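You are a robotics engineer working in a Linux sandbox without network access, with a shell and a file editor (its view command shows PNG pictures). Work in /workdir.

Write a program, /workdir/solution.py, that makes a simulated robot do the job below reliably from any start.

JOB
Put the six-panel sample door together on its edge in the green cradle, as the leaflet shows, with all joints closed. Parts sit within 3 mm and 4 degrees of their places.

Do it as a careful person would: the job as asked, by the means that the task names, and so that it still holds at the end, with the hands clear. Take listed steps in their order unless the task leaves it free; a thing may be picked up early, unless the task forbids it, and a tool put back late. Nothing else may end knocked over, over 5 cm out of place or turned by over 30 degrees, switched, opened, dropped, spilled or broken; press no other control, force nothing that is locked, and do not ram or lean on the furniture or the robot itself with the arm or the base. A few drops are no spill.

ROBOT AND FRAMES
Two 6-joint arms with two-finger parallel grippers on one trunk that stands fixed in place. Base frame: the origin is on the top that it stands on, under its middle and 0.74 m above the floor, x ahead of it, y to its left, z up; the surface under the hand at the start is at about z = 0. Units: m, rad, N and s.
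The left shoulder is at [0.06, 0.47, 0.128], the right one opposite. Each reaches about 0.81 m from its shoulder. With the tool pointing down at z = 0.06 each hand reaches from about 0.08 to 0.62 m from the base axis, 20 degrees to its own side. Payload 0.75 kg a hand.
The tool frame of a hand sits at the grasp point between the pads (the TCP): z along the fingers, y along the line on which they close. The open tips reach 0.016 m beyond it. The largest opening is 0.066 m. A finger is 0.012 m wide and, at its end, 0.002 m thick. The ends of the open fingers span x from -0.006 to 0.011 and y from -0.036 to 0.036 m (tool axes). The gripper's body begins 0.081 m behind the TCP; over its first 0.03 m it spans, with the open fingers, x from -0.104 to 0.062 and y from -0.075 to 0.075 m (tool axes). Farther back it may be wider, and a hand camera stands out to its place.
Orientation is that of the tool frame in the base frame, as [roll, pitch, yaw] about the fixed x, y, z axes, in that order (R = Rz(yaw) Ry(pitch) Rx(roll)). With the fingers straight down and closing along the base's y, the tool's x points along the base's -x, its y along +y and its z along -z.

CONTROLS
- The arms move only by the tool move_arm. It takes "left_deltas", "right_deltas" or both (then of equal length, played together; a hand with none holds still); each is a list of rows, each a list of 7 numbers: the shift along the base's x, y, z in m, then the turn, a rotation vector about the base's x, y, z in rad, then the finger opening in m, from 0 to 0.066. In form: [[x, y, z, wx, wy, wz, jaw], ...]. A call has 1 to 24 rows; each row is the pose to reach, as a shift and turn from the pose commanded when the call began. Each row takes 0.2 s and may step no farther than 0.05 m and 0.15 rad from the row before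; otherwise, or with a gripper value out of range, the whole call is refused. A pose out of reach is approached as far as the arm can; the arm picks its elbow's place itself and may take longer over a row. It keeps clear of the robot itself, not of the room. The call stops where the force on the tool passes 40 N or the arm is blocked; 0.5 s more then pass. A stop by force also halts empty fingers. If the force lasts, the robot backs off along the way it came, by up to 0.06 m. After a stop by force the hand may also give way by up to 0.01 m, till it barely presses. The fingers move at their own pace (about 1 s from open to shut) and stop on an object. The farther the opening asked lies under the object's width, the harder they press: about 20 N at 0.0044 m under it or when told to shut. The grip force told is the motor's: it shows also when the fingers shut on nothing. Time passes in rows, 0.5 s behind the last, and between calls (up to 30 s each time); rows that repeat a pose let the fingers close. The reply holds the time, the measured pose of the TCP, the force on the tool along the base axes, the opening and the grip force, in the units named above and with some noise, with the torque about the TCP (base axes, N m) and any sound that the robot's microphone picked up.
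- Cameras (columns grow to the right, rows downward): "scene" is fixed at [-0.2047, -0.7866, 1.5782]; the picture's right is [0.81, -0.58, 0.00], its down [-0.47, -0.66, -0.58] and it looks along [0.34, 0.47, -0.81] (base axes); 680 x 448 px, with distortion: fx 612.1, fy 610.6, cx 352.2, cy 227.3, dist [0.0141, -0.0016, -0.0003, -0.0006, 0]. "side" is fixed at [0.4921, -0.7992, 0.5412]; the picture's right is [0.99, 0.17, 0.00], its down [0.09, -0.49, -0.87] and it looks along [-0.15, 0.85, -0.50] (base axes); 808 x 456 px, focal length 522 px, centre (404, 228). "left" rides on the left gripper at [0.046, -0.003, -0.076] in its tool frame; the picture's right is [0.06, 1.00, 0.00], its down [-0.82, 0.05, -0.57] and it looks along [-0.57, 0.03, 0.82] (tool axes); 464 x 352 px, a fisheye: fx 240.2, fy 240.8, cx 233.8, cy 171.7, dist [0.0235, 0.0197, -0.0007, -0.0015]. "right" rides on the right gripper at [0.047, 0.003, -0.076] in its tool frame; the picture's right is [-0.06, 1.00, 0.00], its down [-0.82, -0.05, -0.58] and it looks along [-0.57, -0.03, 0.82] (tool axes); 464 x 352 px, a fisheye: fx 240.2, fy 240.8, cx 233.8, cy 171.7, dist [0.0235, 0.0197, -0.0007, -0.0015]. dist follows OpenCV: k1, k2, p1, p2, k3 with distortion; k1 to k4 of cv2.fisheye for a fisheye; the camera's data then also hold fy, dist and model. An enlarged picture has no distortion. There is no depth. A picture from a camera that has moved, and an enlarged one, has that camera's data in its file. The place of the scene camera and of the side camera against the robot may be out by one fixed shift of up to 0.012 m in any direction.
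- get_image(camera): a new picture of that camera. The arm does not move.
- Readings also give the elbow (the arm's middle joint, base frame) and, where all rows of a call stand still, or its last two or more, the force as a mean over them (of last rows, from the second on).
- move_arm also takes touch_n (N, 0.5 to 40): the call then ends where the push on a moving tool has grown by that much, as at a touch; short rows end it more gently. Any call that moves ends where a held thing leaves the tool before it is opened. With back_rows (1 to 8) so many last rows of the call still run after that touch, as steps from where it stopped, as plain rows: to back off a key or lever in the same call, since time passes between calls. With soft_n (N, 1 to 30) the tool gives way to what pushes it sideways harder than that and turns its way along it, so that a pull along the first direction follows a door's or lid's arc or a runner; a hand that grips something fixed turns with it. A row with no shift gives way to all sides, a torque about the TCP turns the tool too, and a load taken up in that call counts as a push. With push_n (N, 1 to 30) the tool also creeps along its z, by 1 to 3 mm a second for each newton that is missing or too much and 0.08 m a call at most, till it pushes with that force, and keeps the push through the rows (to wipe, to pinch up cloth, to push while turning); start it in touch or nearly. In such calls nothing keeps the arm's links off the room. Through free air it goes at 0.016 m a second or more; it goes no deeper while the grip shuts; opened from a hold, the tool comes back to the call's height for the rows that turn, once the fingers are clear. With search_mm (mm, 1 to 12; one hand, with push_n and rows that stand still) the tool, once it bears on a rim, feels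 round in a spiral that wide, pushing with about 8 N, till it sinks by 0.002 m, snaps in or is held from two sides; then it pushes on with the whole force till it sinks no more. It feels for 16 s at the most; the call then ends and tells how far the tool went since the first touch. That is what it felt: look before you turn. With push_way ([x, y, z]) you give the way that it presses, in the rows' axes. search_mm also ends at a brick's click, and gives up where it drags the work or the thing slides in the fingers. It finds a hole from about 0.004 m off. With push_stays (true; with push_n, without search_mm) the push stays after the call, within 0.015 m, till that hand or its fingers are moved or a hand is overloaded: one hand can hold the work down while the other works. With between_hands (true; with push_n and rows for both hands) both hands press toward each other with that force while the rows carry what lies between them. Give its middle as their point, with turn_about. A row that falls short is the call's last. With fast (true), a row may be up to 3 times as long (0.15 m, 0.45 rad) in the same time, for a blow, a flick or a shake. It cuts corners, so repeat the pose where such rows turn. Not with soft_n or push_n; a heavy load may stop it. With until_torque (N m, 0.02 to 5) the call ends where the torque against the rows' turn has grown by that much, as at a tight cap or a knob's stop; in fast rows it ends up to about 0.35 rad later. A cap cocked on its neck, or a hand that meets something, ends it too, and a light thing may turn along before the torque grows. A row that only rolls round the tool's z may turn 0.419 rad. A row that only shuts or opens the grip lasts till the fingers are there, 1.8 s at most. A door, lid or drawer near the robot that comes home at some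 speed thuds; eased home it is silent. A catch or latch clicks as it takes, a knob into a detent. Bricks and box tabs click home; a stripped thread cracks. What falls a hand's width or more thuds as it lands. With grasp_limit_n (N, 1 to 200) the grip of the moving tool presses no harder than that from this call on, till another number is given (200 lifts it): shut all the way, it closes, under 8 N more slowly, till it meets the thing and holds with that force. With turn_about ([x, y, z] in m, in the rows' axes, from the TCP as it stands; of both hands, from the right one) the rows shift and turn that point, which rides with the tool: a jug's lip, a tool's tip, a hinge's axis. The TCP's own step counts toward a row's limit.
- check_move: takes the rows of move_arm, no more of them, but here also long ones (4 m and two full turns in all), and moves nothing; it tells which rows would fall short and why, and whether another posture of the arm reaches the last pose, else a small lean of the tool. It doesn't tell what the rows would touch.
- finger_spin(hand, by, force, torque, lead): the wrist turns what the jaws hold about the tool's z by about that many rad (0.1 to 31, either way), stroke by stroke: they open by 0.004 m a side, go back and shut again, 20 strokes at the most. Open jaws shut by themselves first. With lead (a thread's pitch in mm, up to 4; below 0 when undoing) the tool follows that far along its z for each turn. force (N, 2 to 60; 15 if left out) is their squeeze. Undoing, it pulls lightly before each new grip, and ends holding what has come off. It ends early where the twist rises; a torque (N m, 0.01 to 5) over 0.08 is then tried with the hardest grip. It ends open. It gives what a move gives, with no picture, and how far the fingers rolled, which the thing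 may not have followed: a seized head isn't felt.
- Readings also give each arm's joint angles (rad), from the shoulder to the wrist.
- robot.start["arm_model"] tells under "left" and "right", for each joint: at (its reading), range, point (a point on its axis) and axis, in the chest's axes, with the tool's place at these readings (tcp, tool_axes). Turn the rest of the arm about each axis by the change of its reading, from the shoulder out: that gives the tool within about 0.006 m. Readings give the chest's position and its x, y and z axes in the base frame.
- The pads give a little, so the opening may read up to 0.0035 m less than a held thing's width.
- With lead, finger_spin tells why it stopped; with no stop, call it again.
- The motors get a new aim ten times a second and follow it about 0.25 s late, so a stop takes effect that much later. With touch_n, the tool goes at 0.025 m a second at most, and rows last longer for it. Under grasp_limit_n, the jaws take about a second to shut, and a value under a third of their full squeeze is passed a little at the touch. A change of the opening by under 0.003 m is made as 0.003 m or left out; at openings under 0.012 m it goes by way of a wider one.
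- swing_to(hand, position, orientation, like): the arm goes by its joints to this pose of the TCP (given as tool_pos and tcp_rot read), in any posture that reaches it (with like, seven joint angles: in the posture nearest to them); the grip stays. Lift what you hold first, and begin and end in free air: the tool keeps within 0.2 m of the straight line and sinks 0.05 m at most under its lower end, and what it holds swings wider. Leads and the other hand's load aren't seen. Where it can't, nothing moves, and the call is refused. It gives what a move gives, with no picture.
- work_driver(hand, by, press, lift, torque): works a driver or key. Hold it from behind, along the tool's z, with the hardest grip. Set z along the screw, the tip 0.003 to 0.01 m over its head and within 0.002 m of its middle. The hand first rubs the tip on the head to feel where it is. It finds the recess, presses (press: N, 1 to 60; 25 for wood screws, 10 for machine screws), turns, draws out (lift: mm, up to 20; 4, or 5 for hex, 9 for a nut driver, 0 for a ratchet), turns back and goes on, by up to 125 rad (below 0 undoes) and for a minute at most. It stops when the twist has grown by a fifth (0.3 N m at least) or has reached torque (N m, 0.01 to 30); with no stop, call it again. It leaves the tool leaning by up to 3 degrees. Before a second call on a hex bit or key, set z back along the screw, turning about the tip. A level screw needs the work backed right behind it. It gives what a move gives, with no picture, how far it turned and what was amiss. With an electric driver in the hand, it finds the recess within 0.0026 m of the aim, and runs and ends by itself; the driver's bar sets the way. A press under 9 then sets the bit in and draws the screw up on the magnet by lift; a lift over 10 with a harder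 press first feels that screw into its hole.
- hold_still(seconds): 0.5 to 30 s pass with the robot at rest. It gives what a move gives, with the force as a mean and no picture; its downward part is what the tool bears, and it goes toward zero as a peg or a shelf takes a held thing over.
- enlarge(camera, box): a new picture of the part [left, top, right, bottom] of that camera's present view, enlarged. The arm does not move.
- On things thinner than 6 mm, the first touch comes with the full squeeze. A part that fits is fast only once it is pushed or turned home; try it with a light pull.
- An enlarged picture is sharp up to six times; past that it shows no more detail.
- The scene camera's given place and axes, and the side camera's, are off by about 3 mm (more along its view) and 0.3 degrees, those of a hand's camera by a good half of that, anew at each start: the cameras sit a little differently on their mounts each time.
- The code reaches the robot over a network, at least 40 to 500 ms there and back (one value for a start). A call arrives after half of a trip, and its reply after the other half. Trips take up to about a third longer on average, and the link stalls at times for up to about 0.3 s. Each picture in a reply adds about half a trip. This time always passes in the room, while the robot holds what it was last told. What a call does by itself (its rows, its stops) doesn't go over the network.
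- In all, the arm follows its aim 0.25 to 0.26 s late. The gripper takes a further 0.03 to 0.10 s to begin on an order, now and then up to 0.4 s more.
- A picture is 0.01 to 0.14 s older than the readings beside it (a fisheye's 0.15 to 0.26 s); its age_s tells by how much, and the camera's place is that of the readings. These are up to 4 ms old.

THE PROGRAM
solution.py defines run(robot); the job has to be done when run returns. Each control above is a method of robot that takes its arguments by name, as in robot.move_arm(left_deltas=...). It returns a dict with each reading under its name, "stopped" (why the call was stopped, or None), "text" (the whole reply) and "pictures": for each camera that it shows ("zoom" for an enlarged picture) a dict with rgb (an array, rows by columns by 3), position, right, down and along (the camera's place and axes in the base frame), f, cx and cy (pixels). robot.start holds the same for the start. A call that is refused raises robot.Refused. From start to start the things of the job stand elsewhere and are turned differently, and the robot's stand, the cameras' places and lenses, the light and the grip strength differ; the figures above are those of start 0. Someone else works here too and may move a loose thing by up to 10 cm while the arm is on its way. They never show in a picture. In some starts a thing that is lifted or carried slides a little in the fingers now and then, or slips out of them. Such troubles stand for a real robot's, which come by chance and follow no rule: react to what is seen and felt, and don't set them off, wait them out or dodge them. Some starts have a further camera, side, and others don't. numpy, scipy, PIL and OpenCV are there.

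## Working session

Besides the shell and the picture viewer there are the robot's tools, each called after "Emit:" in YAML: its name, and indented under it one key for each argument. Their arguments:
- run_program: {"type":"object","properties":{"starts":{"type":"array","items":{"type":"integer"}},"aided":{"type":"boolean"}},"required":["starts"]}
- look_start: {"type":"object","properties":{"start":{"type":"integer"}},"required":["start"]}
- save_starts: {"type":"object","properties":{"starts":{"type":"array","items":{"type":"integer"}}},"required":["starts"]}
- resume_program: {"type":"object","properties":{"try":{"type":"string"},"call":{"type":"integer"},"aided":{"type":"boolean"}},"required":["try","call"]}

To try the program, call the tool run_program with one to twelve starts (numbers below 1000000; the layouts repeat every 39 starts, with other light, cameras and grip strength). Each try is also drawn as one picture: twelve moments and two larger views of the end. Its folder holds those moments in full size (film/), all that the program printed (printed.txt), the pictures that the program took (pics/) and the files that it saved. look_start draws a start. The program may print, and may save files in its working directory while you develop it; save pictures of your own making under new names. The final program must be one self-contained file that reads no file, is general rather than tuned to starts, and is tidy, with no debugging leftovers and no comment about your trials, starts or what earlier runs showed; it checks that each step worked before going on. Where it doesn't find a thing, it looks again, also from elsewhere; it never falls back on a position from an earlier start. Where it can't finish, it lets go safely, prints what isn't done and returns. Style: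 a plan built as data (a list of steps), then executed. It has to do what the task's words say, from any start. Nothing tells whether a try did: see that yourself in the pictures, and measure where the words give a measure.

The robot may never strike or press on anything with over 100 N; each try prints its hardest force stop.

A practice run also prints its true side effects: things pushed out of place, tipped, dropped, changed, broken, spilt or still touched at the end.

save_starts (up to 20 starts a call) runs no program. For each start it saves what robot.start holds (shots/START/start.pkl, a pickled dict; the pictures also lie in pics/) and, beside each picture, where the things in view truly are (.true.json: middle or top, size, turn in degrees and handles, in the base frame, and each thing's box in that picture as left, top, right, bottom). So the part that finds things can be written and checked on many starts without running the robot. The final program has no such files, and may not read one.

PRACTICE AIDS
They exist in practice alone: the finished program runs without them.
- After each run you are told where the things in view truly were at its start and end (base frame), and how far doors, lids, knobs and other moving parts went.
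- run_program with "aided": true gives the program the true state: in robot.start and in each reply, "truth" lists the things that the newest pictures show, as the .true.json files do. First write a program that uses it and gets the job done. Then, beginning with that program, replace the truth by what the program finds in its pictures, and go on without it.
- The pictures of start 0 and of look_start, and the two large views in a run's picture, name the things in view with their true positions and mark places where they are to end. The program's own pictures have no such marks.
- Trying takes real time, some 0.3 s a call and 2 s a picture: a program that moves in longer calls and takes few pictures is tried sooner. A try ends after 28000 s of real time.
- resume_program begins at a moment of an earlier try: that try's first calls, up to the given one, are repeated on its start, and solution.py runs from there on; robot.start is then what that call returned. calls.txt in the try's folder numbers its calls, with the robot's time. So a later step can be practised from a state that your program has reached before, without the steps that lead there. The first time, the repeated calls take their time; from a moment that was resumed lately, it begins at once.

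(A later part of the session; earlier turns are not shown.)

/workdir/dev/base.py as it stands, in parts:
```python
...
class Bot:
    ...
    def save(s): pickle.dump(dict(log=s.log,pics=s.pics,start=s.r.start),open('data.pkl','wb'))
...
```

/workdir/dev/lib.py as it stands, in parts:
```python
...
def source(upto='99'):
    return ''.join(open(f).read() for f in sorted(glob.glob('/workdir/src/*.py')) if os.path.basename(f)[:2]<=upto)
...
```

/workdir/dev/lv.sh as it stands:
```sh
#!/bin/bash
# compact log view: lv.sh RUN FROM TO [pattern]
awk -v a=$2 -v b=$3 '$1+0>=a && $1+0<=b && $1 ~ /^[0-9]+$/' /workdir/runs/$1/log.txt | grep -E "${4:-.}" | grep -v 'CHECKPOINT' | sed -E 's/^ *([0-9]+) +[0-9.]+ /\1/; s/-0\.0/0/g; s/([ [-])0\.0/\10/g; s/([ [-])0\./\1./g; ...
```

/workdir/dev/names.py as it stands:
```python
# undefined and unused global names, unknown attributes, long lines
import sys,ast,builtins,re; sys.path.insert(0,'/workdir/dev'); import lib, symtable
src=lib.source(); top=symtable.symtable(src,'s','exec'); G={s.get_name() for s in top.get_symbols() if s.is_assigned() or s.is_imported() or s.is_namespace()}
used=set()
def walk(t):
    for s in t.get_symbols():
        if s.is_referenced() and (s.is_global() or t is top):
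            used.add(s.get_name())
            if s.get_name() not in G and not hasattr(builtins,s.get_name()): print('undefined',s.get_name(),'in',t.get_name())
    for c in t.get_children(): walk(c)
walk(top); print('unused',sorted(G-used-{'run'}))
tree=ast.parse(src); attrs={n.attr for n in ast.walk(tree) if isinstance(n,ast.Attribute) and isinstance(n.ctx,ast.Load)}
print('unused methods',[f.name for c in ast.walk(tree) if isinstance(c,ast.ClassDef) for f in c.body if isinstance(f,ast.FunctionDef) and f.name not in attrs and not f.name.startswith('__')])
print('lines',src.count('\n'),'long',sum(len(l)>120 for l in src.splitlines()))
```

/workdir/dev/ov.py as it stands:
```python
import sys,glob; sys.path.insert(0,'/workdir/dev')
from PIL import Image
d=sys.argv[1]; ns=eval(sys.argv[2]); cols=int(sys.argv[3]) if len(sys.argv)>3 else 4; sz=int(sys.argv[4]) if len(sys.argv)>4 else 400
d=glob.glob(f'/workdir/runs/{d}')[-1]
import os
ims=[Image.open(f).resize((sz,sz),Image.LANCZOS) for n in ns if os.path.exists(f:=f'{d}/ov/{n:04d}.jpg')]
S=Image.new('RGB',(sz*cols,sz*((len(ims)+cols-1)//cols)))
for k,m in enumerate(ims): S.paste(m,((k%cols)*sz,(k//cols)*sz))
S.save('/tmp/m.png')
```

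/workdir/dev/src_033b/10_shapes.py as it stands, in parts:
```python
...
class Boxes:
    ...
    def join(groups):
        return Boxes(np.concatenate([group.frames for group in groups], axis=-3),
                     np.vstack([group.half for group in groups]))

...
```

```bash
cd /workdir && python dev/top.py '036*' | sed -E 's/ \|[0-9]+@[0-9]+ P[lr]H?\.{1,2}( |$)/ /g; s/\|[0-9]+@[0-9]+ P[lr]H?\.{1,2} / /g; s/ +/ /g; s/None \[.heard: (thud).\] F \[[^]]*\]/\1/g'
```

```text
036_start1008 |0@0 SPlH. |3@183 Pl... |10@514 PlH... |12@628 Pr... end@782
036_start1012 |0@0 SPlH. end@760
036_start1013 |0@0 SPlH. |1@109 Pl<lost end rail@129>RPl. |4@248 PlH<lost end rail@277>RH. |6@376 Pr..<right thud@409> |12@642 Pr... end@812
036_start1014 |0@0 SPlH. |2@157 Pl<DROP@172><gone@172>RPl. |3@219 VRPl. |4@276 PlH<DROP@290><gone@290>RPlH. |5@362 PrH<DROP@377><gone@377>RPrH.. |10@622 Pr... |13@750 PrwH.. |14@814 PlH<DROP@831><gone@831>RPlH........<nogo@964>. end@1001
036_start1015 |0@0 SPlH. |1@110 PlDPl. end@775
036_start1016 |0@0 SPlH. |1@115 VRPlDPl. |5@322 PrH<DROP@338><gone@338>RSPrH.. |8@542 Pl<DROP@557><gone@557>RPl.. |13@790 PrwH.. end@927
036_start1017 |0@0 SPlH. |3@192 Pl<DROP@206><gone@206>RPl. |14@722 PlH........<nogo@834>. end@867
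036_start1018 |0@0 SPlH. end@773
036_start1019 |0@0 SPl<DROP@71><gone@71>RPlH. |3@216 Pl<DROP@228><gone@228>RPl. |4@276 Pl<lost end rail@285>RPlH. |5@359 PrH..<left thud@418> end@838
036_start1020 |0@0 SPlH. |3@186 Pl<DROP@200><gone@200>RPl. |11@587 Pr<DROP@599><gone@599>RPr.. |12@657 Pr........ |14@780 PlH... end@874
036_start1021 |0@0 SPlH. |4@222 PlH... |5@292 PrH... end@773
036_start1022 |0@0 SPlH. |1@110 Pl<lost end rail@124>RPl. |9@486 PlHH.. end@839
```

```bash
cd /workdir && W=130 bash dev/lv.sh 036_start1017 765 850 'stroke|settle|CAUGHT|hand_over|find_in' | head -48; echo; W=130 bash dev/lv.sh 036_start1014 890 985 'stroke|CAUGHT|find_in' | head -30
```

```text
768stroke [20, 13] aim [0 0]
771settle 3 1.6 [0 -.7 5.0 -.2 -.8 .1] -> [.9 1.0 .8 .2 -.2 0]
774stroked False [0 .3 1.4 -.4 .3 19.4]
774stroke [20, 13] aim [-.1 -.2]
780settle 3 .9 [.1 1.8 -.6 .1 .3 0] -> [-.3 .8 .2 .1 .3 0]
783stroked False [-.9 1.2 12.1 -1.0 .2 18.9]
786stroke [20, 13] aim [.6 -.9]
789settle 3 .4 [2.9 2.5 9.2 -.7 -1.3 -.3] -> [0 .1 .2 0 .3 .1]
792stroked False [-.3 1.0 2.5 -.7 -.5 20.3]
792stroke [20, 13] aim [1.5 -1.2]
796settle 1 .9 [2.0 .6 1.7 .2 -.1 -.1] -> [.8 0 -.2 0 .3 -.1]
799stroked False [-.3 -.3 3.7 -.6 .2 20.4]
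802stroke [20, 13] aim [1.3 -2.8]
805settle 3 .9 [.7 2.5 11.2 -2.4 -.5 .2] -> [.1 -.4 -.6 -.2 .1 .2]
808stroked False [-.3 .2 6.3 -1.0 -1.2 29.1]
808stroke [20, 13] aim [2.1 1.2]
813settle 2 .7 [.2 -.5 1.0 -.2 0 -.3] -> [-.3 .2 1.1 0 -.1 .1]
816stroked False [.4 1.0 14.8 .4 1.5 8.8]
819stroke [20, 13] aim [4.3 -.3]
821settle 2 .9 [3.5 4.6 6.7 1.0 -.3 0] -> [-.1 .5 .5 .2 .1 0]
824stroked False [1.9 .1 19.8 1.8 .9 12.0]
824stroke [20, 13] aim [3.6 .4]
827settle 0 .9 [.1 -.2 1.2 .2 0 .1] -> [.1 -.2 1.2 .2 0 .1]
830stroked False [1.5 2.1 19.6 1.4 1.7 11.7]
834CAUGHT top stile: the top stile does not go in
834find_in_hand stile
846stroke [20, 13] aim [0 0]
849settle 3 1.7 [.5 .3 6.5 .1 .1 -.2] -> [0 -1.1 -1.5 -.4 -.1 0]

895stroke [20, 13] aim [0 0]
900stroked False [-2.7 2.9 19.3 -2.7 1.2 19.3]
900stroke [20, 13] aim [1.6 -1.1]
909stroked False [1.5 2.7 18.8 1.5 -.7 19.7]
912stroke [20, 13] aim [1.6 -2.0]
918stroked False [.8 2.3 12.5 .6 -.8 24.2]
918stroke [20, 13] aim [1.2 -2.0]
926stroked False [.4 -.3 3.7 0 -1.5 21.4]
929stroke [20, 13] aim [1.2 -1.6]
935stroked False [-.4 -1.1 21.0 -.8 -.4 3.5]
935stroke [20, 13] aim [1.2 -.9]
944stroked False [.2 .6 19.9 -.1 -.7 3.3]
947stroke [20, 13] aim [1.0 -.4]
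953stroked False [0 .6 14.4 -.2 -1.0 5.1]
953stroke [13] aim [1.3 -1.5]
960stroked False [.6 -1.1 13.3 .6 -1.4 13.6]
964CAUGHT top stile: the top stile does not go in
964find_in_hand stile
976stroke [20, 13] aim [0 0]
981stroked True [.2 -1.4 6.0 .2 -1.4 6.7]
```

```bash
cd /workdir && W=170 bash dev/lv.sh 036_start1017 762 792 'push|see' | head -30; python dev/ov.py 036_start1017 '[766,767,773,774,782,783,791,792]' 4 400
```

```text
762 see r *stile:9 dT [0 0] slip [-.1 0 -.2 0 -.4 0] off [.9 2.0 51.1 -.1 .7 .2]
764 see l *stile:8 dT [1.6 .2] slip [2.3 -.2 -.9 .7 .3 -.1] off [2.9 2.5 51.0 .6 .5 -.1]
765 see r *stile:9 dT [.1 0] slip [0 0 -.1 0 -.1 -.2] off [2.9 2.6 51.1 .7 .5 .1]
767 see l *stile:9 dT [.4 .2] slip [0 -.1 0 .5 .1 -.3] off [.7 -.2 28.0 .8 -.2 .1]
768 see r *stile:9 dT [0 0] slip [0 0 0 0 0 0] off [.7 -.2 28.0 .8 -.1 .1]
772push r lag [.2 1.0 4.5 .6 -.3 -.1] F [-.4 1.1 -.1] off [-1.1 .2 11.1 .3 .6 -.1]
773see l *stile:8 dT [.3 .1] slip [-.3 0 .1 .2 3.3 -.2] off [-.9 .2 10.5 .5 -2.6 0]
774see r *stile:9 dT [0 0] slip [0 .1 .1 .1 -.1 0] off [-.9 .2 10.4 .5 -2.6 0]
775push r lag [-.1 1.5 -2.5 0 .2 .1] F [-.6 .7 -1.8] off [-1.6 -.3 22.5 -.2 0 .1]
776see l *stile:8 dT [.3 .1] slip [.1 0 .1 0 -.1 .2] off [-2.0 0 22.3 -.3 .1 -.1]
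777see r *stile:9 dT [.1 0] slip [-.1 0 -.1 0 0 -.1] off [-1.9 0 22.4 -.3 .1 0]
781push r lag [.5 .8 9.3 1.1 -.7 -.1] F [-1.0 .3 2.7] off [-1.1 .5 16.0 .7 1.1 -.1]
782see l *stile:8 dT [.1 .1] slip [-.1 0 .2 .1 2.0 0] off [-1.2 .5 15.4 .8 -1.0 -.2]
783see r *stile:9 dT [.1 0] slip [-.1 0 -.1 0 0 0] off [-1.2 .4 15.5 .8 -1.0 -.1]
784push r lag [.9 .3 2.7 .1 -.3 -.2] F [.1 1.0 -1.9] off [-1.5 1.4 32.1 1.2 -.8 -.3]
785see l *stile:9 dT [.2 0] slip [-.1 0 .2 .1 -.2 -.1] off [-2.1 1.6 32.0 1.3 -.6 -.3]
786see r *stile:9 dT [.1 0] slip [-.1 0 -.2 0 0 0] off [-2.1 1.6 32.1 1.3 -.7 -.3]
790push r lag [1.4 1.8 5.5 .9 -.3 -.3] F [1.5 1.8 2.2] off [-1.3 .6 12.1 .3 .9 -.3]
791see l *stile:8 dT [.5 0] slip [-.3 0 .2 .1 3.4 -.2] off [-1.2 .2 11.4 .5 -2.5 -.1]
792see r *stile:9 dT [.1 0] slip [0 .1 0 .1 0 .1] off [-1.2 .1 11.4 .5 -2.6 -.2]
```

View /tmp/m.png

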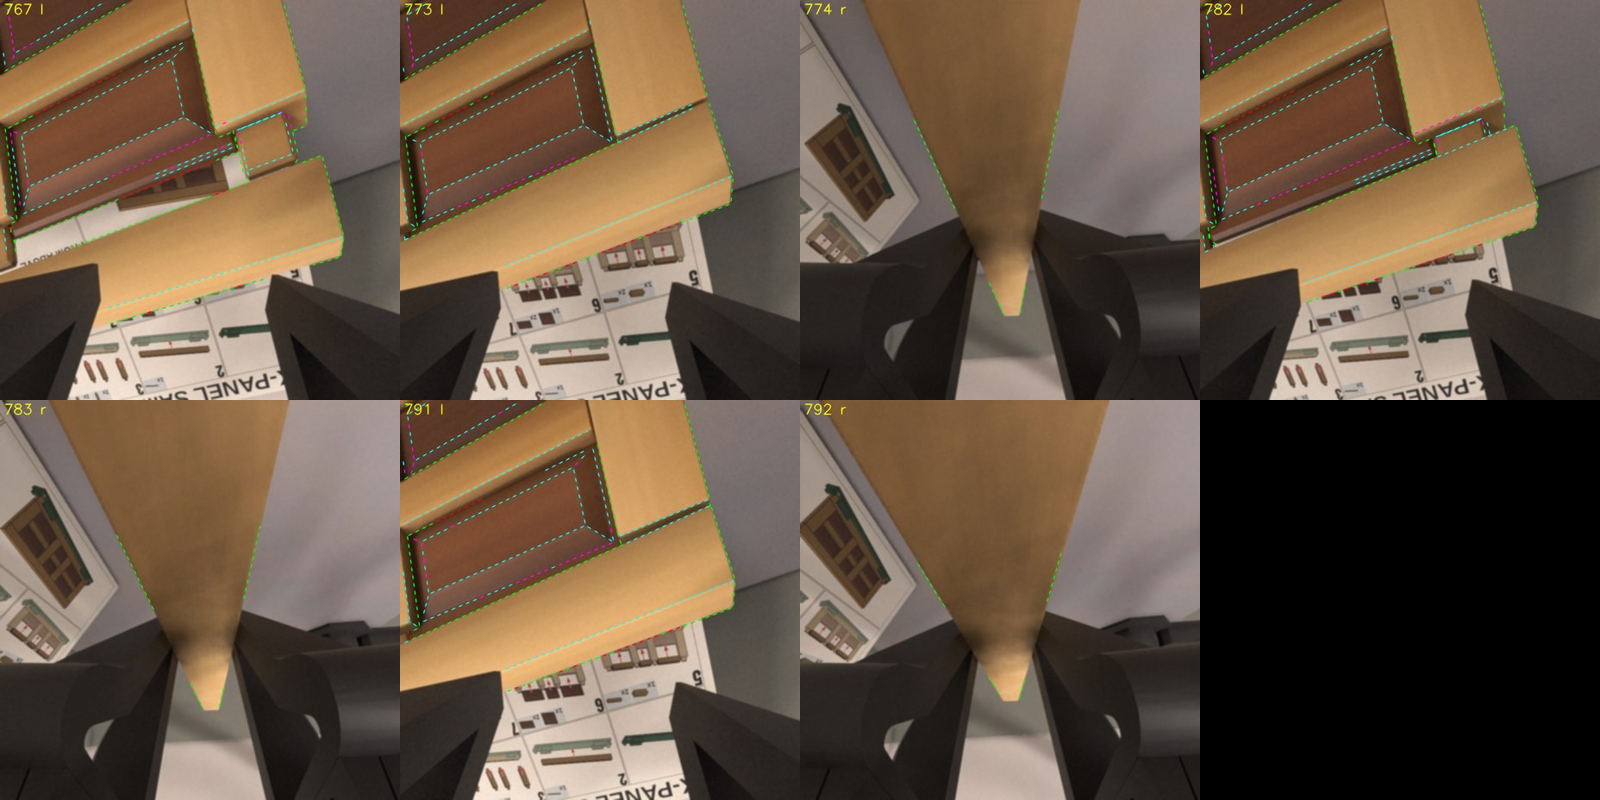

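```bash
cd /workdir && cat > dev/t_top.py <<'EOF'
import sys,re,glob,numpy as np
step=sys.argv[1]
for pat in sys.argv[2:]:
    out=[]
    for d in sorted(glob.glob(f'/workdir/runs/{pat}*')):
        on=False; s=''; hand=''
        for l in open(d+'/log.txt'):
            if ' STEP ' in l: on=l.split('STEP')[1].split()[0]==step
            if on and 'push ' in l: hand=l.split('push ')[1][0]
            if on and 'stroked' in l:
                v=[float(x) for x in re.search(r'\[(.*)\]',l).group(1).split()]
                s+=(hand if not s else '')+('+' if 'True' in l else 'B' if min(v[2],v[5])>17 else 'L' if v[2]>17 else 'R' if v[5]>17 else 'm')
        out.append(d.split('start')[1]+':'+s)
    print(pat,' '.join(out))
EOF
python dev/t_top.py 14 029 030 031 032 033 034 036
```

```text
029 9:
030 4:rR+
031 31:r+ 32:r+ 34: 35:lL+m+ 36:rm+ 37: 38: 39:rRR+
032 40:r+ 41: 42:rBLR+ 43:r+ 44:r+ 45:rB+ 46:rR+ 47:rRR+ 48:r+ 49:rR+ 50:rRB+ 51:rB+
033 41:r+ 52:r+ 53:rm+ 54:r+ 55:rR+ 56:r+ 74:r+ 79:rRLR+ 80:r+ 88:r+
034 46:rRLL+ 53:r+ 57:rm+ 58:rR+ 59:r+ 60:rL+ 61:rm+ 62:rR+ 74:r+ 91:r+
036 1008:r+ 1012:r+ 1013:rm+ 1014:rBBRRLLmm+ 1015:r+ 1016:r+ 1017:rRRRRRmLL+ 1018:rR+ 1019:r+ 1020:rRL+ 1021:r+ 1022:rR+
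```

```bash
cd /workdir && sed -i -E 's/\btrial\b/draft/g' src/*.py && python dev/names.py && python -c "import sys; sys.path.insert(0,'dev'); import lib; open('solution.py','w').write(lib.source())" && cp solution.py dev/single_037.py && python -m py_compile solution.py && diff dev/single_035.py solution.py | grep -c '^>' && tail -16 solution.py
```

```text
unused []
unused methods []
lines 2760 long 0
25
            return
        except Trouble as trouble:
            print(trouble)


def run(robot):
    bench, doubtful = Bench(robot), []
    try:
        for step in PLAN:
            carry_out(bench, step)
        doubtful = check_door(bench)
    except Exception as trouble:        # whatever it is, the hands have to end empty and clear
        print(f"Giving up: {trouble}")
    clear_away(bench)
    undone = [step.name for step in PLAN if step.name not in bench.placed] + doubtful
    print("Not seen in place: " + ", ".join(undone) if undone else "The door is together.")
```

Emit:
run_program:
  starts: [1023,1024,1025,1026,1027,1028,1029,1030,1031,1032,1033,1034]

```text
start 1023: the program ran to its end; ended at 1367 s after 761 calls; force stops 0; side effects: none; picture: runs/037_start1023/film.png
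truly, at the start (base frame, m): door stile middle [0.202, -0.011, 0.01], turned -79.0 degrees; door stile middle [0.321, -0.047, 0.01], turned -94.0 degrees; end rail middle [0.272, 0.241, 0.01], turned -88.0 degrees; middle rail middle [0.293, 0.361, 0.01], turned -95.0 degrees; middle rail middle [0.321, 0.3, 0.01], turned -88.0 degrees; end rail middle [0.279, 0.44, 0.01], turned -80.0 degrees; long muntin middle [0.499, 0.147, 0.012], turned 61.0 degrees; short muntin middle [0.6, 0.378, 0.012], turned -84.0 degrees; long muntin middle [0.491, 0.309, 0.012], turned -41.0 degrees; large door panel middle [0.336, -0.336, 0.042], turned -87.0 degrees; small door panel middle [0.24, -0.341, 0.042], turned -87.0 degrees; large door panel middle [0.288, -0.339, 0.042], turned -87.0 degrees; large door panel middle [0.547, -0.357, 0.042], turned -67.0 degrees; small door panel middle [0.591, -0.339, 0.042], turned -67.0 degrees; large door panel middle [0.503, -0.376, 0.042], turned -67.0 degrees; panel rest middle [0.288, -0.339, 0.01], turned -87.0 degrees
truly, at the end (base frame, m): door stile middle [0.404, -0.029, 0.186], turned -90.0 degrees; door stile middle [0.403, -0.029, 0.028], turned -90.0 degrees; end rail middle [0.404, -0.211, 0.107], turned 90.0 degrees; middle rail middle [0.403, 0.015, 0.107], turned -90.0 degrees; middle rail middle [0.404, -0.073, 0.107], turned -90.0 degrees; end rail middle [0.403, 0.153, 0.107], turned -90.0 degrees; long muntin middle [0.404, -0.141, 0.107], turned -90.0 degrees; short muntin middle [0.404, -0.029, 0.107], turned -90.0 degrees; long muntin middle [0.403, 0.083, 0.107], turned -90.0 degrees; large door panel middle [0.404, 0.084, 0.144], turned -90.0 degrees; small door panel middle [0.404, -0.029, 0.069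], turned 90.0 degrees; large door panel middle [0.404, -0.141, 0.144], turned -90.0 degrees; large door panel middle [0.404, 0.083, 0.069], turned -90.0 degrees; small door panel middle [0.404, -0.029, 0.144], turned 90.0 degrees; large door panel middle [0.403, -0.141, 0.069], turned 90.0 degrees; panel rest middle [0.288, -0.339, 0.01], turned -88.0 degrees
The door is together.

start 1024: the program ran to its end; ended at 1487 s after 867 calls; force stops 0; side effects: none; picture: runs/037_start1024/film.png
truly, at the start (base frame, m): door stile middle [0.162, -0.037, 0.01], turned -100.0 degrees; door stile middle [0.261, -0.033, 0.01], turned -94.0 degrees; end rail middle [0.201, 0.232, 0.01], turned -96.0 degrees; middle rail middle [0.352, 0.371, 0.01], turned -85.0 degrees; middle rail middle [0.245, 0.305, 0.01], turned -90.0 degrees; end rail middle [0.242, 0.465, 0.01], turned -65.0 degrees; long muntin middle [0.418, 0.197, 0.012], turned 101.0 degrees; short muntin middle [0.449, 0.038, 0.012], turned 129.0 degrees; long muntin middle [0.496, 0.338, 0.012], turned 114.0 degrees; large door panel middle [0.295, -0.396, 0.042], turned -94.0 degrees; small door panel middle [0.2, -0.39, 0.042], turned -94.0 degrees; large door panel middle [0.248, -0.393, 0.042], turned -94.0 degrees; large door panel middle [0.419, -0.38, 0.042], turned -99.0 degrees; small door panel middle [0.467, -0.387, 0.042], turned -99.0 degrees; large door panel middle [0.372, -0.373, 0.042], turned -99.0 degrees; door leaflet middle [0.602, -0.006, 0.133], turned -87.0 degrees
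truly, at the end (base frame, m): door stile middle [0.353, -0.029, 0.186], turned -90.0 degrees; door stile middle [0.353, -0.029, 0.028], turned -90.0 degrees; end rail middle [0.353, 0.153, 0.107], turned -90.0 degrees; middle rail middle [0.353, 0.015, 0.107], turned -90.0 degrees; middle rail middle [0.353, -0.073, 0.107], turned -90.0 degrees; end rail middle [0.353, -0.211, 0.107], turned 90.0 degrees; long muntin middle [0.353, -0.141, 0.107], turned -90.0 degrees; short muntin middle [0.353, -0.029, 0.107], turned 90.0 degrees; long muntin middle [0.353, 0.083, 0.107], turned 90.0 degrees; large door panel middle [0.353, 0.083, 0.069], turned 90.0 degrees; small door panel middle [0.353, -0.029, 0.144], turned 90.0 degrees; large door panel middle [0.353, -0.141, 0.144], turned 90.0 degrees; large door panel middle [0.353, -0.141, 0.069], turned 90.0 degrees; small door panel middle [0.353, -0.029, 0.069], turned -90.0 degrees; large door panel middle [0.353, 0.083, 0.144], turned -90.0 degrees; panel rest middle [0.419, -0.38, 0.01], turned -99.0 degrees
right middle rail: the middle rail is not where it was
lower left panel: the large panel has dropped out of the fingers
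right muntin: the long muntin has dropped out of the fingers
The door is together.

start 1025: the program ran to its end; ended at 1574 s after 811 calls; force stops 0; side effects: none; picture: runs/037_start1025/film.png
truly, at the start (base frame, m): door stile middle [0.198, 0.022, 0.01], turned -85.0 degrees; door stile middle [0.304, 0.013, 0.01], turned -92.0 degrees; end rail middle [0.266, 0.272, 0.01], turned -93.0 degrees; middle rail middle [0.293, 0.424, 0.01], turned -90.0 degrees; middle rail middle [0.365, 0.343, 0.01], turned -101.0 degrees; end rail middle [0.393, 0.492, 0.01], turned -92.0 degrees; long muntin middle [0.501, 0.191, 0.012], turned 176.0 degrees; short muntin middle [0.647, 0.228, 0.012], turned -112.0 degrees; long muntin middle [0.613, 0.409, 0.012], turned -177.0 degrees; large door panel middle [0.244, -0.324, 0.042], turned -113.0 degrees; small door panel middle [0.155, -0.286, 0.042], turned -113.0 degrees; large door panel middle [0.199, -0.305, 0.042], turned -113.0 degrees; large door panel middle [0.393, -0.286, 0.042], turned -89.0 degrees; small door panel middle [0.441, -0.285, 0.042], turned -89.0 degrees; large door panel middle [0.345, -0.286, 0.042], turned -89.0 degrees; panel rest middle [0.393, -0.286, 0.01], turned -89.0 degrees
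truly, at the end (base frame, m): door stile middle [0.403, 0.021, 0.186], turned -90.0 degrees; door stile middle [0.403, 0.021, 0.028], turned -90.0 degrees; end rail middle [0.403, -0.161, 0.107], turned 90.0 degrees; middle rail middle [0.403, -0.023, 0.107], turned -90.0 degrees; middle rail middle [0.403, 0.065, 0.107], turned -90.0 degrees; end rail middle [0.403, 0.203, 0.107], turned -90.0 degrees; long muntin middle [0.403, 0.133, 0.107], turned 90.0 degrees; short muntin middle [0.403, 0.021, 0.107], turned -90.0 degrees; long muntin middle [0.403, -0.091, 0.107], turned -90.0 degrees; large door panel middle [0.403, 0.133, 0.144], turned -90.0 degrees; small door panel middle [0.403, 0.021, 0.069], turned 90.0 degrees; large door panel middle [0.403, -0.091, 0.144], turned 90.0 degrees; large door panel middle [0.403, 0.133, 0.069], turned 90.0 degrees; small door panel middle [0.403, 0.021, 0.144], turned -90.0 degrees; large door panel middle [0.403, -0.092, 0.069], turned -90.0 degrees; panel rest middle [0.392, -0.286, 0.01], turned -89.0 degrees
right middle rail: the middle rail is not where it was
The door is together.

start 1026: the program ran to its end; ended at 1375 s after 764 calls; force stops 0; side effects: none; picture: runs/037_start1026/film.png
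truly, at the start (base frame, m): door stile middle [0.233, -0.037, 0.01], turned -92.0 degrees; door stile middle [0.322, -0.016, 0.01], turned -87.0 degrees; end rail middle [0.305, 0.225, 0.01], turned -91.0 degrees; middle rail middle [0.337, 0.389, 0.01], turned -87.0 degrees; middle rail middle [0.328, 0.313, 0.01], turned -72.0 degrees; end rail middle [0.296, 0.478, 0.01], turned -88.0 degrees; long muntin middle [0.522, 0.48, 0.012], turned -158.0 degrees; short muntin middle [0.507, 0.088, 0.012], turned 114.0 degrees; long muntin middle [0.602, 0.295, 0.012], turned 10.0 degrees; large door panel middle [0.274, -0.333, 0.042], turned -86.0 degrees; small door panel middle [0.178, -0.339, 0.042], turned -86.0 degrees; large door panel middle [0.226, -0.336, 0.042], turned -86.0 degrees; large door panel middle [0.42, -0.349, 0.042], turned -103.0 degrees; small door panel middle [0.467, -0.359, 0.042], turned -103.0 degrees; large door panel middle [0.373, -0.338, 0.042], turned -103.0 degrees; panel rest middle [0.42, -0.349, 0.01], turned -103.0 degrees
truly, at the end (base frame, m): door stile middle [0.403, -0.03, 0.186], turned -90.0 degrees; door stile middle [0.403, -0.03, 0.028], turned -90.0 degrees; end rail middle [0.403, 0.152, 0.107], turned -90.0 degrees; middle rail middle [0.403, 0.014, 0.107], turned -90.0 degrees; middle rail middle [0.403, -0.074, 0.107], turned -90.0 degrees; end rail middle [0.403, -0.212, 0.107], turned 90.0 degrees; long muntin middle [0.403, 0.082, 0.107], turned 90.0 degrees; short muntin middle [0.403, -0.03, 0.107], turned 90.0 degrees; long muntin middle [0.403, -0.142, 0.107], turned 90.0 degrees; large door panel middle [0.403, -0.142, 0.069], turned 90.0 degrees; small door panel middle [0.403, -0.029, 0.144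], turned 90.0 degrees; large door panel middle [0.403, 0.082, 0.069], turned -90.0 degrees; large door panel middle [0.403, -0.141, 0.144], turned -90.0 degrees; small door panel middle [0.403, -0.03, 0.069], turned -90.0 degrees; large door panel middle [0.403, 0.082, 0.144], turned -90.0 degrees; panel rest middle [0.419, -0.349, 0.01], turned -103.0 degrees
The door is together.

start 1027: the program ran to its end; ended at 1930 s after 948 calls; force stops 0; side effects: none; picture: runs/037_start1027/film.png
truly, at the start (base frame, m): door stile middle [0.239, 0.024, 0.01], turned -93.0 degrees; door stile middle [0.318, 0.046, 0.01], turned -86.0 degrees; end rail middle [0.332, 0.288, 0.01], turned -85.0 degrees; middle rail middle [0.247, 0.427, 0.01], turned -93.0 degrees; middle rail middle [0.316, 0.364, 0.01], turned -84.0 degrees; end rail middle [0.273, 0.495, 0.01], turned -99.0 degrees; long muntin middle [0.641, 0.465, 0.012], turned 80.0 degrees; short muntin middle [0.585, 0.35, 0.012], turned -47.0 degrees; long muntin middle [0.481, 0.382, 0.012], turned 106.0 degrees; large door panel middle [0.3, -0.296, 0.042], turned -56.0 degrees; small door panel middle [0.22, -0.35, 0.042], turned -56.0 degrees; large door panel middle [0.26, -0.323, 0.042], turned -56.0 degrees; large door panel middle [0.58, -0.304, 0.042], turned -74.0 degrees; small door panel middle [0.626, -0.291, 0.042], turned -74.0 degrees; large door panel middle [0.534, -0.317, 0.042], turned -74.0 degrees; panel rest middle [0.26, -0.323, 0.01], turned -56.0 degrees
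truly, at the end (base frame, m): door stile middle [0.403, 0.021, 0.186], turned -90.0 degrees; door stile middle [0.403, 0.021, 0.028], turned -90.0 degrees; end rail middle [0.403, 0.203, 0.107], turned -90.0 degrees; middle rail middle [0.403, -0.023, 0.107], turned -90.0 degrees; middle rail middle [0.403, 0.065, 0.107], turned -90.0 degrees; end rail middle [0.403, -0.162, 0.107], turned 90.0 degrees; long muntin middle [0.403, -0.092, 0.107], turned 90.0 degrees; short muntin middle [0.403, 0.021, 0.107], turned -90.0 degrees; long muntin middle [0.403, 0.133, 0.107], turned 90.0 degrees; large door panel middle [0.403, 0.132, 0.069], turned 90.0 degrees; small door panel middle [0.403, 0.021, 0.069], turned 90.0 degrees; large door panel middle [0.403, -0.092, 0.144], turned 90.0 degrees; large door panel middle [0.403, 0.133, 0.144], turned 90.0 degrees; small door panel middle [0.403, 0.021, 0.144], turned 90.0 degrees; large door panel middle [0.403, -0.092, 0.069], turned 90.0 degrees; panel rest middle [0.259, -0.324, 0.01], turned -55.0 degrees
lower middle panel: the small panel has dropped out of the fingers
upper left panel: the large panel has dropped out of the fingers
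The door is together.

start 1028: the program ran to its end; ended at 1391 s after 812 calls; force stops 0; side effects: none; picture: runs/037_start1028/film.png
truly, at the start (base frame, m): door stile middle [0.216, 0.006, 0.01], turned -90.0 degrees; door stile middle [0.293, 0.025, 0.01], turned -97.0 degrees; end rail middle [0.298, 0.267, 0.01], turned -88.0 degrees; middle rail middle [0.3, 0.419, 0.01], turned -83.0 degrees; middle rail middle [0.256, 0.336, 0.01], turned -81.0 degrees; end rail middle [0.32, 0.48, 0.01], turned -90.0 degrees; long muntin middle [0.562, 0.359, 0.012], turned -52.0 degrees; short muntin middle [0.356, 0.562, 0.012], turned 37.0 degrees; long muntin middle [0.464, 0.266, 0.012], turned 173.0 degrees; large door panel middle [0.267, -0.314, 0.042], turned -109.0 degrees; small door panel middle [0.176, -0.283, 0.042], turned -109.0 degrees; large door panel middle [0.222, -0.299, 0.042], turned -109.0 degrees; large door panel middle [0.456, -0.336, 0.042], turned -57.0 degrees; small door panel middle [0.496, -0.31, 0.042], turned -57.0 degrees; large door panel middle [0.416, -0.362, 0.042], turned -57.0 degrees; panel rest middle [0.222, -0.299, 0.01], turned -109.0 degrees
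truly, at the end (base frame, m): door stile middle [0.403, 0.019, 0.186], turned -90.0 degrees; door stile middle [0.403, 0.019, 0.028], turned -90.0 degrees; end rail middle [0.403, 0.201, 0.107], turned -90.0 degrees; middle rail middle [0.403, -0.025, 0.107], turned -89.0 degrees; middle rail middle [0.403, 0.063, 0.107], turned -90.0 degrees; end rail middle [0.403, -0.163, 0.107], turned 90.0 degrees; long muntin middle [0.403, -0.093, 0.107], turned 90.0 degrees; short muntin middle [0.403, 0.019, 0.107], turned -90.0 degrees; long muntin middle [0.403, 0.131, 0.107], turned -90.0 degrees; large door panel middle [0.403, -0.093, 0.144], turned 90.0 degrees; small door panel middle [0.403, 0.019, 0.069], turned 90.0 degrees; large door panel middle [0.403, 0.132, 0.069], turned -90.0 degrees; large door panel middle [0.403, 0.131, 0.144], turned 90.0 degrees; small door panel middle [0.403, 0.019, 0.144], turned -90.0 degrees; large door panel middle [0.403, -0.093, 0.069], turned -90.0 degrees; panel rest middle [0.455, -0.337, 0.01], turned -57.0 degrees
The door is together.

start 1029: the program ran to its end; ended at 1771 s after 887 calls; force stops 0; side effects: none; picture: runs/037_start1029/film.png
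truly, at the start (base frame, m): door stile middle [0.226, -0.002, 0.01], turned -87.0 degrees; door stile middle [0.304, 0.042, 0.01], turned -90.0 degrees; end rail middle [0.317, 0.284, 0.01], turned -94.0 degrees; middle rail middle [0.27, 0.409, 0.01], turned -90.0 degrees; middle rail middle [0.304, 0.352, 0.01], turned -94.0 degrees; end rail middle [0.283, 0.477, 0.01], turned -90.0 degrees; long muntin middle [0.338, 0.551, 0.012], turned 22.0 degrees; short muntin middle [0.477, 0.142, 0.012], turned -71.0 degrees; long muntin middle [0.567, 0.369, 0.012], turned -86.0 degrees; large door panel middle [0.301, -0.318, 0.042], turned -104.0 degrees; small door panel middle [0.208, -0.296, 0.042], turned -104.0 degrees; large door panel middle [0.255, -0.307, 0.042], turned -104.0 degrees; large door panel middle [0.49, -0.306, 0.042], turned -93.0 degrees; small door panel middle [0.537, -0.309, 0.042], turned -93.0 degrees; large door panel middle [0.442, -0.303, 0.042], turned -93.0 degrees; door leaflet middle [0.654, 0.047, 0.133], turned -86.0 degrees
truly, at the end (base frame, m): door stile middle [0.403, 0.02, 0.186], turned -90.0 degrees; door stile middle [0.403, 0.019, 0.028], turned -90.0 degrees; end rail middle [0.403, 0.202, 0.107], turned -90.0 degrees; middle rail middle [0.404, -0.024, 0.107], turned -90.0 degrees; middle rail middle [0.403, 0.064, 0.107], turned -90.0 degrees; end rail middle [0.404, -0.162, 0.107], turned 90.0 degrees; long muntin middle [0.403, -0.093, 0.107], turned 90.0 degrees; short muntin middle [0.403, 0.019, 0.107], turned 90.0 degrees; long muntin middle [0.403, 0.132, 0.107], turned -90.0 degrees; large door panel middle [0.403, -0.092, 0.069], turned 90.0 degrees; small door panel middle [0.403, 0.019, 0.144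], turned 90.0 degrees; large door panel middle [0.404, -0.092, 0.144], turned 90.0 degrees; large door panel middle [0.403, 0.131, 0.144], turned -90.0 degrees; small door panel middle [0.403, 0.02, 0.069], turned -90.0 degrees; large door panel middle [0.403, 0.131, 0.069], turned -90.0 degrees; panel rest middle [0.258, -0.308, 0.01], turned -105.0 degrees
left end rail: the middle rail is not where it was
middle muntin: the short muntin has dropped out of the fingers
middle muntin: the short muntin has dropped out of the fingers
The door is together.

start 1030: the program ran to its end; ended at 1485 s after 756 calls; force stops 0; side effects: none; picture: runs/037_start1030/film.png
truly, at the start (base frame, m): door stile middle [0.202, -0.05, 0.01], turned -100.0 degrees; door stile middle [0.319, -0.026, 0.01], turned -93.0 degrees; end rail middle [0.32, 0.225, 0.01], turned -78.0 degrees; middle rail middle [0.302, 0.387, 0.01], turned -77.0 degrees; middle rail middle [0.294, 0.309, 0.01], turned -84.0 degrees; end rail middle [0.315, 0.479, 0.01], turned -99.0 degrees; long muntin middle [0.565, 0.363, 0.012], turned -146.0 degrees; short muntin middle [0.547, 0.255, 0.012], turned 64.0 degrees; long muntin middle [0.457, 0.402, 0.012], turned 81.0 degrees; large door panel middle [0.324, -0.382, 0.042], turned -108.0 degrees; small door panel middle [0.233, -0.352, 0.042], turned -108.0 degrees; large door panel middle [0.278, -0.367, 0.042], turned -108.0 degrees; large door panel middle [0.502, -0.359, 0.042], turned -114.0 degrees; small door panel middle [0.546, -0.378, 0.042], turned -114.0 degrees; large door panel middle [0.458, -0.34, 0.042], turned -114.0 degrees; panel rest middle [0.278, -0.367, 0.01], turned -108.0 degrees
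truly, at the end (base frame, m): door stile middle [0.403, -0.029, 0.186], turned -90.0 degrees; door stile middle [0.403, -0.029, 0.028], turned -90.0 degrees; end rail middle [0.403, 0.153, 0.107], turned -90.0 degrees; middle rail middle [0.403, -0.073, 0.107], turned -90.0 degrees; middle rail middle [0.403, 0.015, 0.107], turned -90.0 degrees; end rail middle [0.403, -0.211, 0.107], turned 89.0 degrees; long muntin middle [0.403, -0.141, 0.107], turned -90.0 degrees; short muntin middle [0.403, -0.029, 0.107], turned 90.0 degrees; long muntin middle [0.403, 0.083, 0.107], turned -90.0 degrees; large door panel middle [0.403, 0.083, 0.144], turned -90.0 degrees; small door panel middle [0.403, -0.03, 0.069], turned 90.0 degrees; large door panel middle [0.403, -0.141, 0.144], turned 90.0 degrees; large door panel middle [0.403, 0.084, 0.069], turned 90.0 degrees; small door panel middle [0.403, -0.029, 0.144], turned -90.0 degrees; large door panel middle [0.403, -0.141, 0.069], turned 90.0 degrees; panel rest middle [0.278, -0.367, 0.01], turned -109.0 degrees
The door is together.

start 1031: the program ran to its end; ended at 1784 s after 889 calls; force stops 0; side effects: none; picture: runs/037_start1031/film.png
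truly, at the start (base frame, m): door stile middle [0.202, 0.021, 0.01], turned -77.0 degrees; door stile middle [0.31, 0.033, 0.01], turned -87.0 degrees; end rail middle [0.267, 0.293, 0.01], turned -85.0 degrees; middle rail middle [0.399, 0.423, 0.01], turned -83.0 degrees; middle rail middle [0.35, 0.351, 0.01], turned -89.0 degrees; end rail middle [0.305, 0.501, 0.01], turned -78.0 degrees; long muntin middle [0.61, 0.357, 0.012], turned -84.0 degrees; short muntin middle [0.49, 0.522, 0.012], turned -51.0 degrees; long muntin middle [0.607, 0.504, 0.012], turned 154.0 degrees; large door panel middle [0.322, -0.345, 0.042], turned -112.0 degrees; small door panel middle [0.233, -0.309, 0.042], turned -112.0 degrees; large door panel middle [0.278, -0.327, 0.042], turned -112.0 degrees; large door panel middle [0.527, -0.321, 0.042], turned -102.0 degrees; small door panel middle [0.574, -0.332, 0.042], turned -102.0 degrees; large door panel middle [0.48, -0.311, 0.042], turned -102.0 degrees; panel rest middle [0.278, -0.327, 0.01], turned -112.0 degrees
truly, at the end (base frame, m): door stile middle [0.403, 0.021, 0.186], turned 90.0 degrees; door stile middle [0.403, 0.02, 0.028], turned -90.0 degrees; end rail middle [0.403, -0.162, 0.107], turned 90.0 degrees; middle rail middle [0.403, -0.023, 0.107], turned -90.0 degrees; middle rail middle [0.403, 0.065, 0.107], turned -90.0 degrees; end rail middle [0.403, 0.203, 0.107], turned -90.0 degrees; long muntin middle [0.403, -0.092, 0.107], turned 90.0 degrees; short muntin middle [0.403, 0.021, 0.107], turned 90.0 degrees; long muntin middle [0.403, 0.133, 0.107], turned 90.0 degrees; large door panel middle [0.403, -0.091, 0.144], turned 90.0 degrees; small door panel middle [0.403, 0.02, 0.069], turned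 90.0 degrees; large door panel middle [0.403, -0.092, 0.069], turned 90.0 degrees; large door panel middle [0.403, 0.132, 0.069], turned 90.0 degrees; small door panel middle [0.403, 0.021, 0.144], turned -90.0 degrees; large door panel middle [0.403, 0.133, 0.144], turned -90.0 degrees; panel rest middle [0.279, -0.327, 0.01], turned -112.0 degrees
bottom stile: the stile has dropped out of the fingers
bottom stile: the stile has dropped out of the fingers
bottom stile: the stile has dropped out of the fingers
right end rail: the end rail has dropped out of the fingers
The door is together.

start 1032: the program ran to its end; ended at 1478 s after 786 calls; force stops 0; side effects: none; picture: runs/037_start1032/film.png
truly, at the start (base frame, m): door stile middle [0.211, 0.059, 0.01], turned -94.0 degrees; door stile middle [0.307, 0.099, 0.01], turned -87.0 degrees; end rail middle [0.3, 0.347, 0.01], turned -91.0 degrees; middle rail middle [0.407, 0.477, 0.01], turned -84.0 degrees; middle rail middle [0.306, 0.408, 0.01], turned -95.0 degrees; end rail middle [0.265, 0.562, 0.01], turned -72.0 degrees; long muntin middle [0.497, 0.166, 0.012], turned 91.0 degrees; short muntin middle [0.41, 0.613, 0.012], turned -31.0 degrees; long muntin middle [0.481, 0.356, 0.012], turned -92.0 degrees; large door panel middle [0.258, -0.266, 0.042], turned -84.0 degrees; small door panel middle [0.162, -0.276, 0.042], turned -84.0 degrees; large door panel middle [0.21, -0.271, 0.042], turned -84.0 degrees; large door panel middle [0.429, -0.27, 0.042], turned -52.0 degrees; small door panel middle [0.467, -0.241, 0.042], turned -52.0 degrees; large door panel middle [0.391, -0.299, 0.042], turned -52.0 degrees; panel rest middle [0.429, -0.27, 0.01], turned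 -52.0 degrees
truly, at the end (base frame, m): door stile middle [0.403, 0.071, 0.186], turned -90.0 degrees; door stile middle [0.403, 0.071, 0.028], turned -90.0 degrees; end rail middle [0.403, 0.253, 0.107], turned -90.0 degrees; middle rail middle [0.403, 0.115, 0.107], turned -90.0 degrees; middle rail middle [0.403, 0.027, 0.107], turned -90.0 degrees; end rail middle [0.404, -0.111, 0.107], turned 90.0 degrees; long muntin middle [0.403, -0.041, 0.107], turned 90.0 degrees; short muntin middle [0.403, 0.071, 0.107], turned 90.0 degrees; long muntin middle [0.403, 0.183, 0.107], turned -90.0 degrees; large door panel middle [0.404, -0.04, 0.144], turned 90.0 degrees; small door panel middle [0.403, 0.071, 0.069], turned -90.0 degrees; large door panel middle [0.403, -0.041, 0.069], turned 90.0 degrees; large door panel middle [0.403, 0.183, 0.144], turned 90.0 degrees; small door panel middle [0.404, 0.071, 0.144], turned -90.0 degrees; large door panel middle [0.403, 0.183, 0.069], turned -90.0 degrees; panel rest middle [0.428, -0.271, 0.01], turned -52.0 degrees
The door is together.

start 1033: the program ran to its end; ended at 1510 s after 793 calls; force stops 0; side effects: none; picture: runs/037_start1033/film.png
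truly, at the start (base frame, m): door stile middle [0.146, -0.006, 0.01], turned -82.0 degrees; door stile middle [0.25, -0.041, 0.01], turned -98.0 degrees; end rail middle [0.294, 0.223, 0.01], turned -77.0 degrees; middle rail middle [0.229, 0.371, 0.01], turned -93.0 degrees; middle rail middle [0.215, 0.305, 0.01], turned -99.0 degrees; end rail middle [0.254, 0.479, 0.01], turned -108.0 degrees; long muntin middle [0.461, 0.227, 0.012], turned 55.0 degrees; short muntin middle [0.393, 0.473, 0.012], turned -171.0 degrees; long muntin middle [0.465, 0.377, 0.012], turned 14.0 degrees; large door panel middle [0.295, -0.361, 0.042], turned -80.0 degrees; small door panel middle [0.2, -0.378, 0.042], turned -80.0 degrees; large door panel middle [0.247, -0.37, 0.042], turned -80.0 degrees; large door panel middle [0.482, -0.34, 0.042], turned -94.0 degrees; small door panel middle [0.53, -0.343, 0.042], turned -94.0 degrees; large door panel middle [0.435, -0.337, 0.042], turned -94.0 degrees; panel rest middle [0.247, -0.37, 0.01], turned -80.0 degrees
truly, at the end (base frame, m): door stile middle [0.354, -0.029, 0.186], turned -90.0 degrees; door stile middle [0.353, -0.029, 0.028], turned -90.0 degrees; end rail middle [0.353, 0.153, 0.107], turned -90.0 degrees; middle rail middle [0.353, -0.073, 0.107], turned -90.0 degrees; middle rail middle [0.353, 0.015, 0.107], turned -90.0 degrees; end rail middle [0.354, -0.211, 0.107], turned 90.0 degrees; long muntin middle [0.353, -0.141, 0.107], turned -90.0 degrees; short muntin middle [0.353, -0.029, 0.107], turned -90.0 degrees; long muntin middle [0.353, 0.083, 0.107], turned 90.0 degrees; large door panel middle [0.353, 0.083, 0.144], turned -90.0 degrees; small door panel middle [0.353, -0.029, 0.144],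 turned 90.0 degrees; large door panel middle [0.353, -0.141, 0.144], turned 90.0 degrees; large door panel middle [0.353, -0.142, 0.069], turned -90.0 degrees; small door panel middle [0.353, -0.029, 0.069], turned -90.0 degrees; large door panel middle [0.353, 0.083, 0.069], turned 90.0 degrees; panel rest middle [0.248, -0.37, 0.01], turned -81.0 degrees
upper middle panel: the small panel has dropped out of the fingers
The door is together.

start 1034: the program ran to its end; ended at 1453 s after 771 calls; force stops 0; side effects: none; picture: runs/037_start1034/film.png
truly, at the start (base frame, m): door stile middle [0.231, -0.001, 0.01], turned -89.0 degrees; door stile middle [0.32, -0.003, 0.01], turned -95.0 degrees; end rail middle [0.335, 0.243, 0.01], turned -95.0 degrees; middle rail middle [0.37, 0.375, 0.01], turned -81.0 degrees; middle rail middle [0.28, 0.304, 0.01], turned -93.0 degrees; end rail middle [0.387, 0.478, 0.01], turned -78.0 degrees; long muntin middle [0.497, 0.147, 0.012], turned -95.0 degrees; short muntin middle [0.595, 0.31, 0.012], turned -136.0 degrees; long muntin middle [0.509, 0.239, 0.012], turned 1.0 degrees; large door panel middle [0.307, -0.406, 0.042], turned -104.0 degrees; small door panel middle [0.214, -0.382, 0.042], turned -104.0 degrees; large door panel middle [0.261, -0.394, 0.042], turned -104.0 degrees; large door panel middle [0.575, -0.367, 0.042], turned -91.0 degrees; small door panel middle [0.623, -0.368, 0.042], turned -91.0 degrees; large door panel middle [0.527, -0.367, 0.042], turned -91.0 degrees; panel rest middle [0.261, -0.394, 0.01], turned -104.0 degrees
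truly, at the end (base frame, m): door stile middle [0.403, -0.029, 0.186], turned -90.0 degrees; door stile middle [0.403, -0.029, 0.028], turned -90.0 degrees; end rail middle [0.403, -0.211, 0.107], turned 90.0 degrees; middle rail middle [0.403, 0.015, 0.107], turned -90.0 degrees; middle rail middle [0.403, -0.073, 0.107], turned -90.0 degrees; end rail middle [0.403, 0.153, 0.107], turned -90.0 degrees; long muntin middle [0.403, -0.142, 0.107], turned 90.0 degrees; short muntin middle [0.403, -0.029, 0.107], turned 90.0 degrees; long muntin middle [0.403, 0.083, 0.107], turned -90.0 degrees; large door panel middle [0.403, -0.142, 0.069], turned 90.0 degrees; small door panel middle [0.403, -0.029, 0.069], turned 90.0 degrees; large door panel middle [0.403, 0.083, 0.069], turned -90.0 degrees; large door panel middle [0.403, -0.141, 0.144], turned -90.0 degrees; small door panel middle [0.403, -0.03, 0.144], turned -90.0 degrees; large door panel middle [0.403, 0.082, 0.144], turned -90.0 degrees; panel rest middle [0.261, -0.394, 0.01], turned -104.0 degrees
The door is together.
```

```bash
cd /workdir && python - <<'EOF'
from PIL import Image, ImageDraw
import glob
fs=sorted(glob.glob('/workdir/runs/037_start1031/pics/*zoom.png'),key=lambda p:int(p.split('/')[-1].split('_')[0]))
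n=[int(f.split('/')[-1].split('_')[0]) for f in fs]
import json
sel=fs[20:62]
W,H=228,178
M=Image.new('RGB',(W*7,H*6))
for i,f in enumerate(sel):
    im=Image.open(f).convert('RGB').resize((W,H)); ImageDraw.Draw(im).text((4,4),f.split('/')[-1][:3],fill=(255,255,0)); M.paste(im,(i%7*W,i//7*H))
M.save('/tmp/m.png')
EOF
```

```text
(no output)
```

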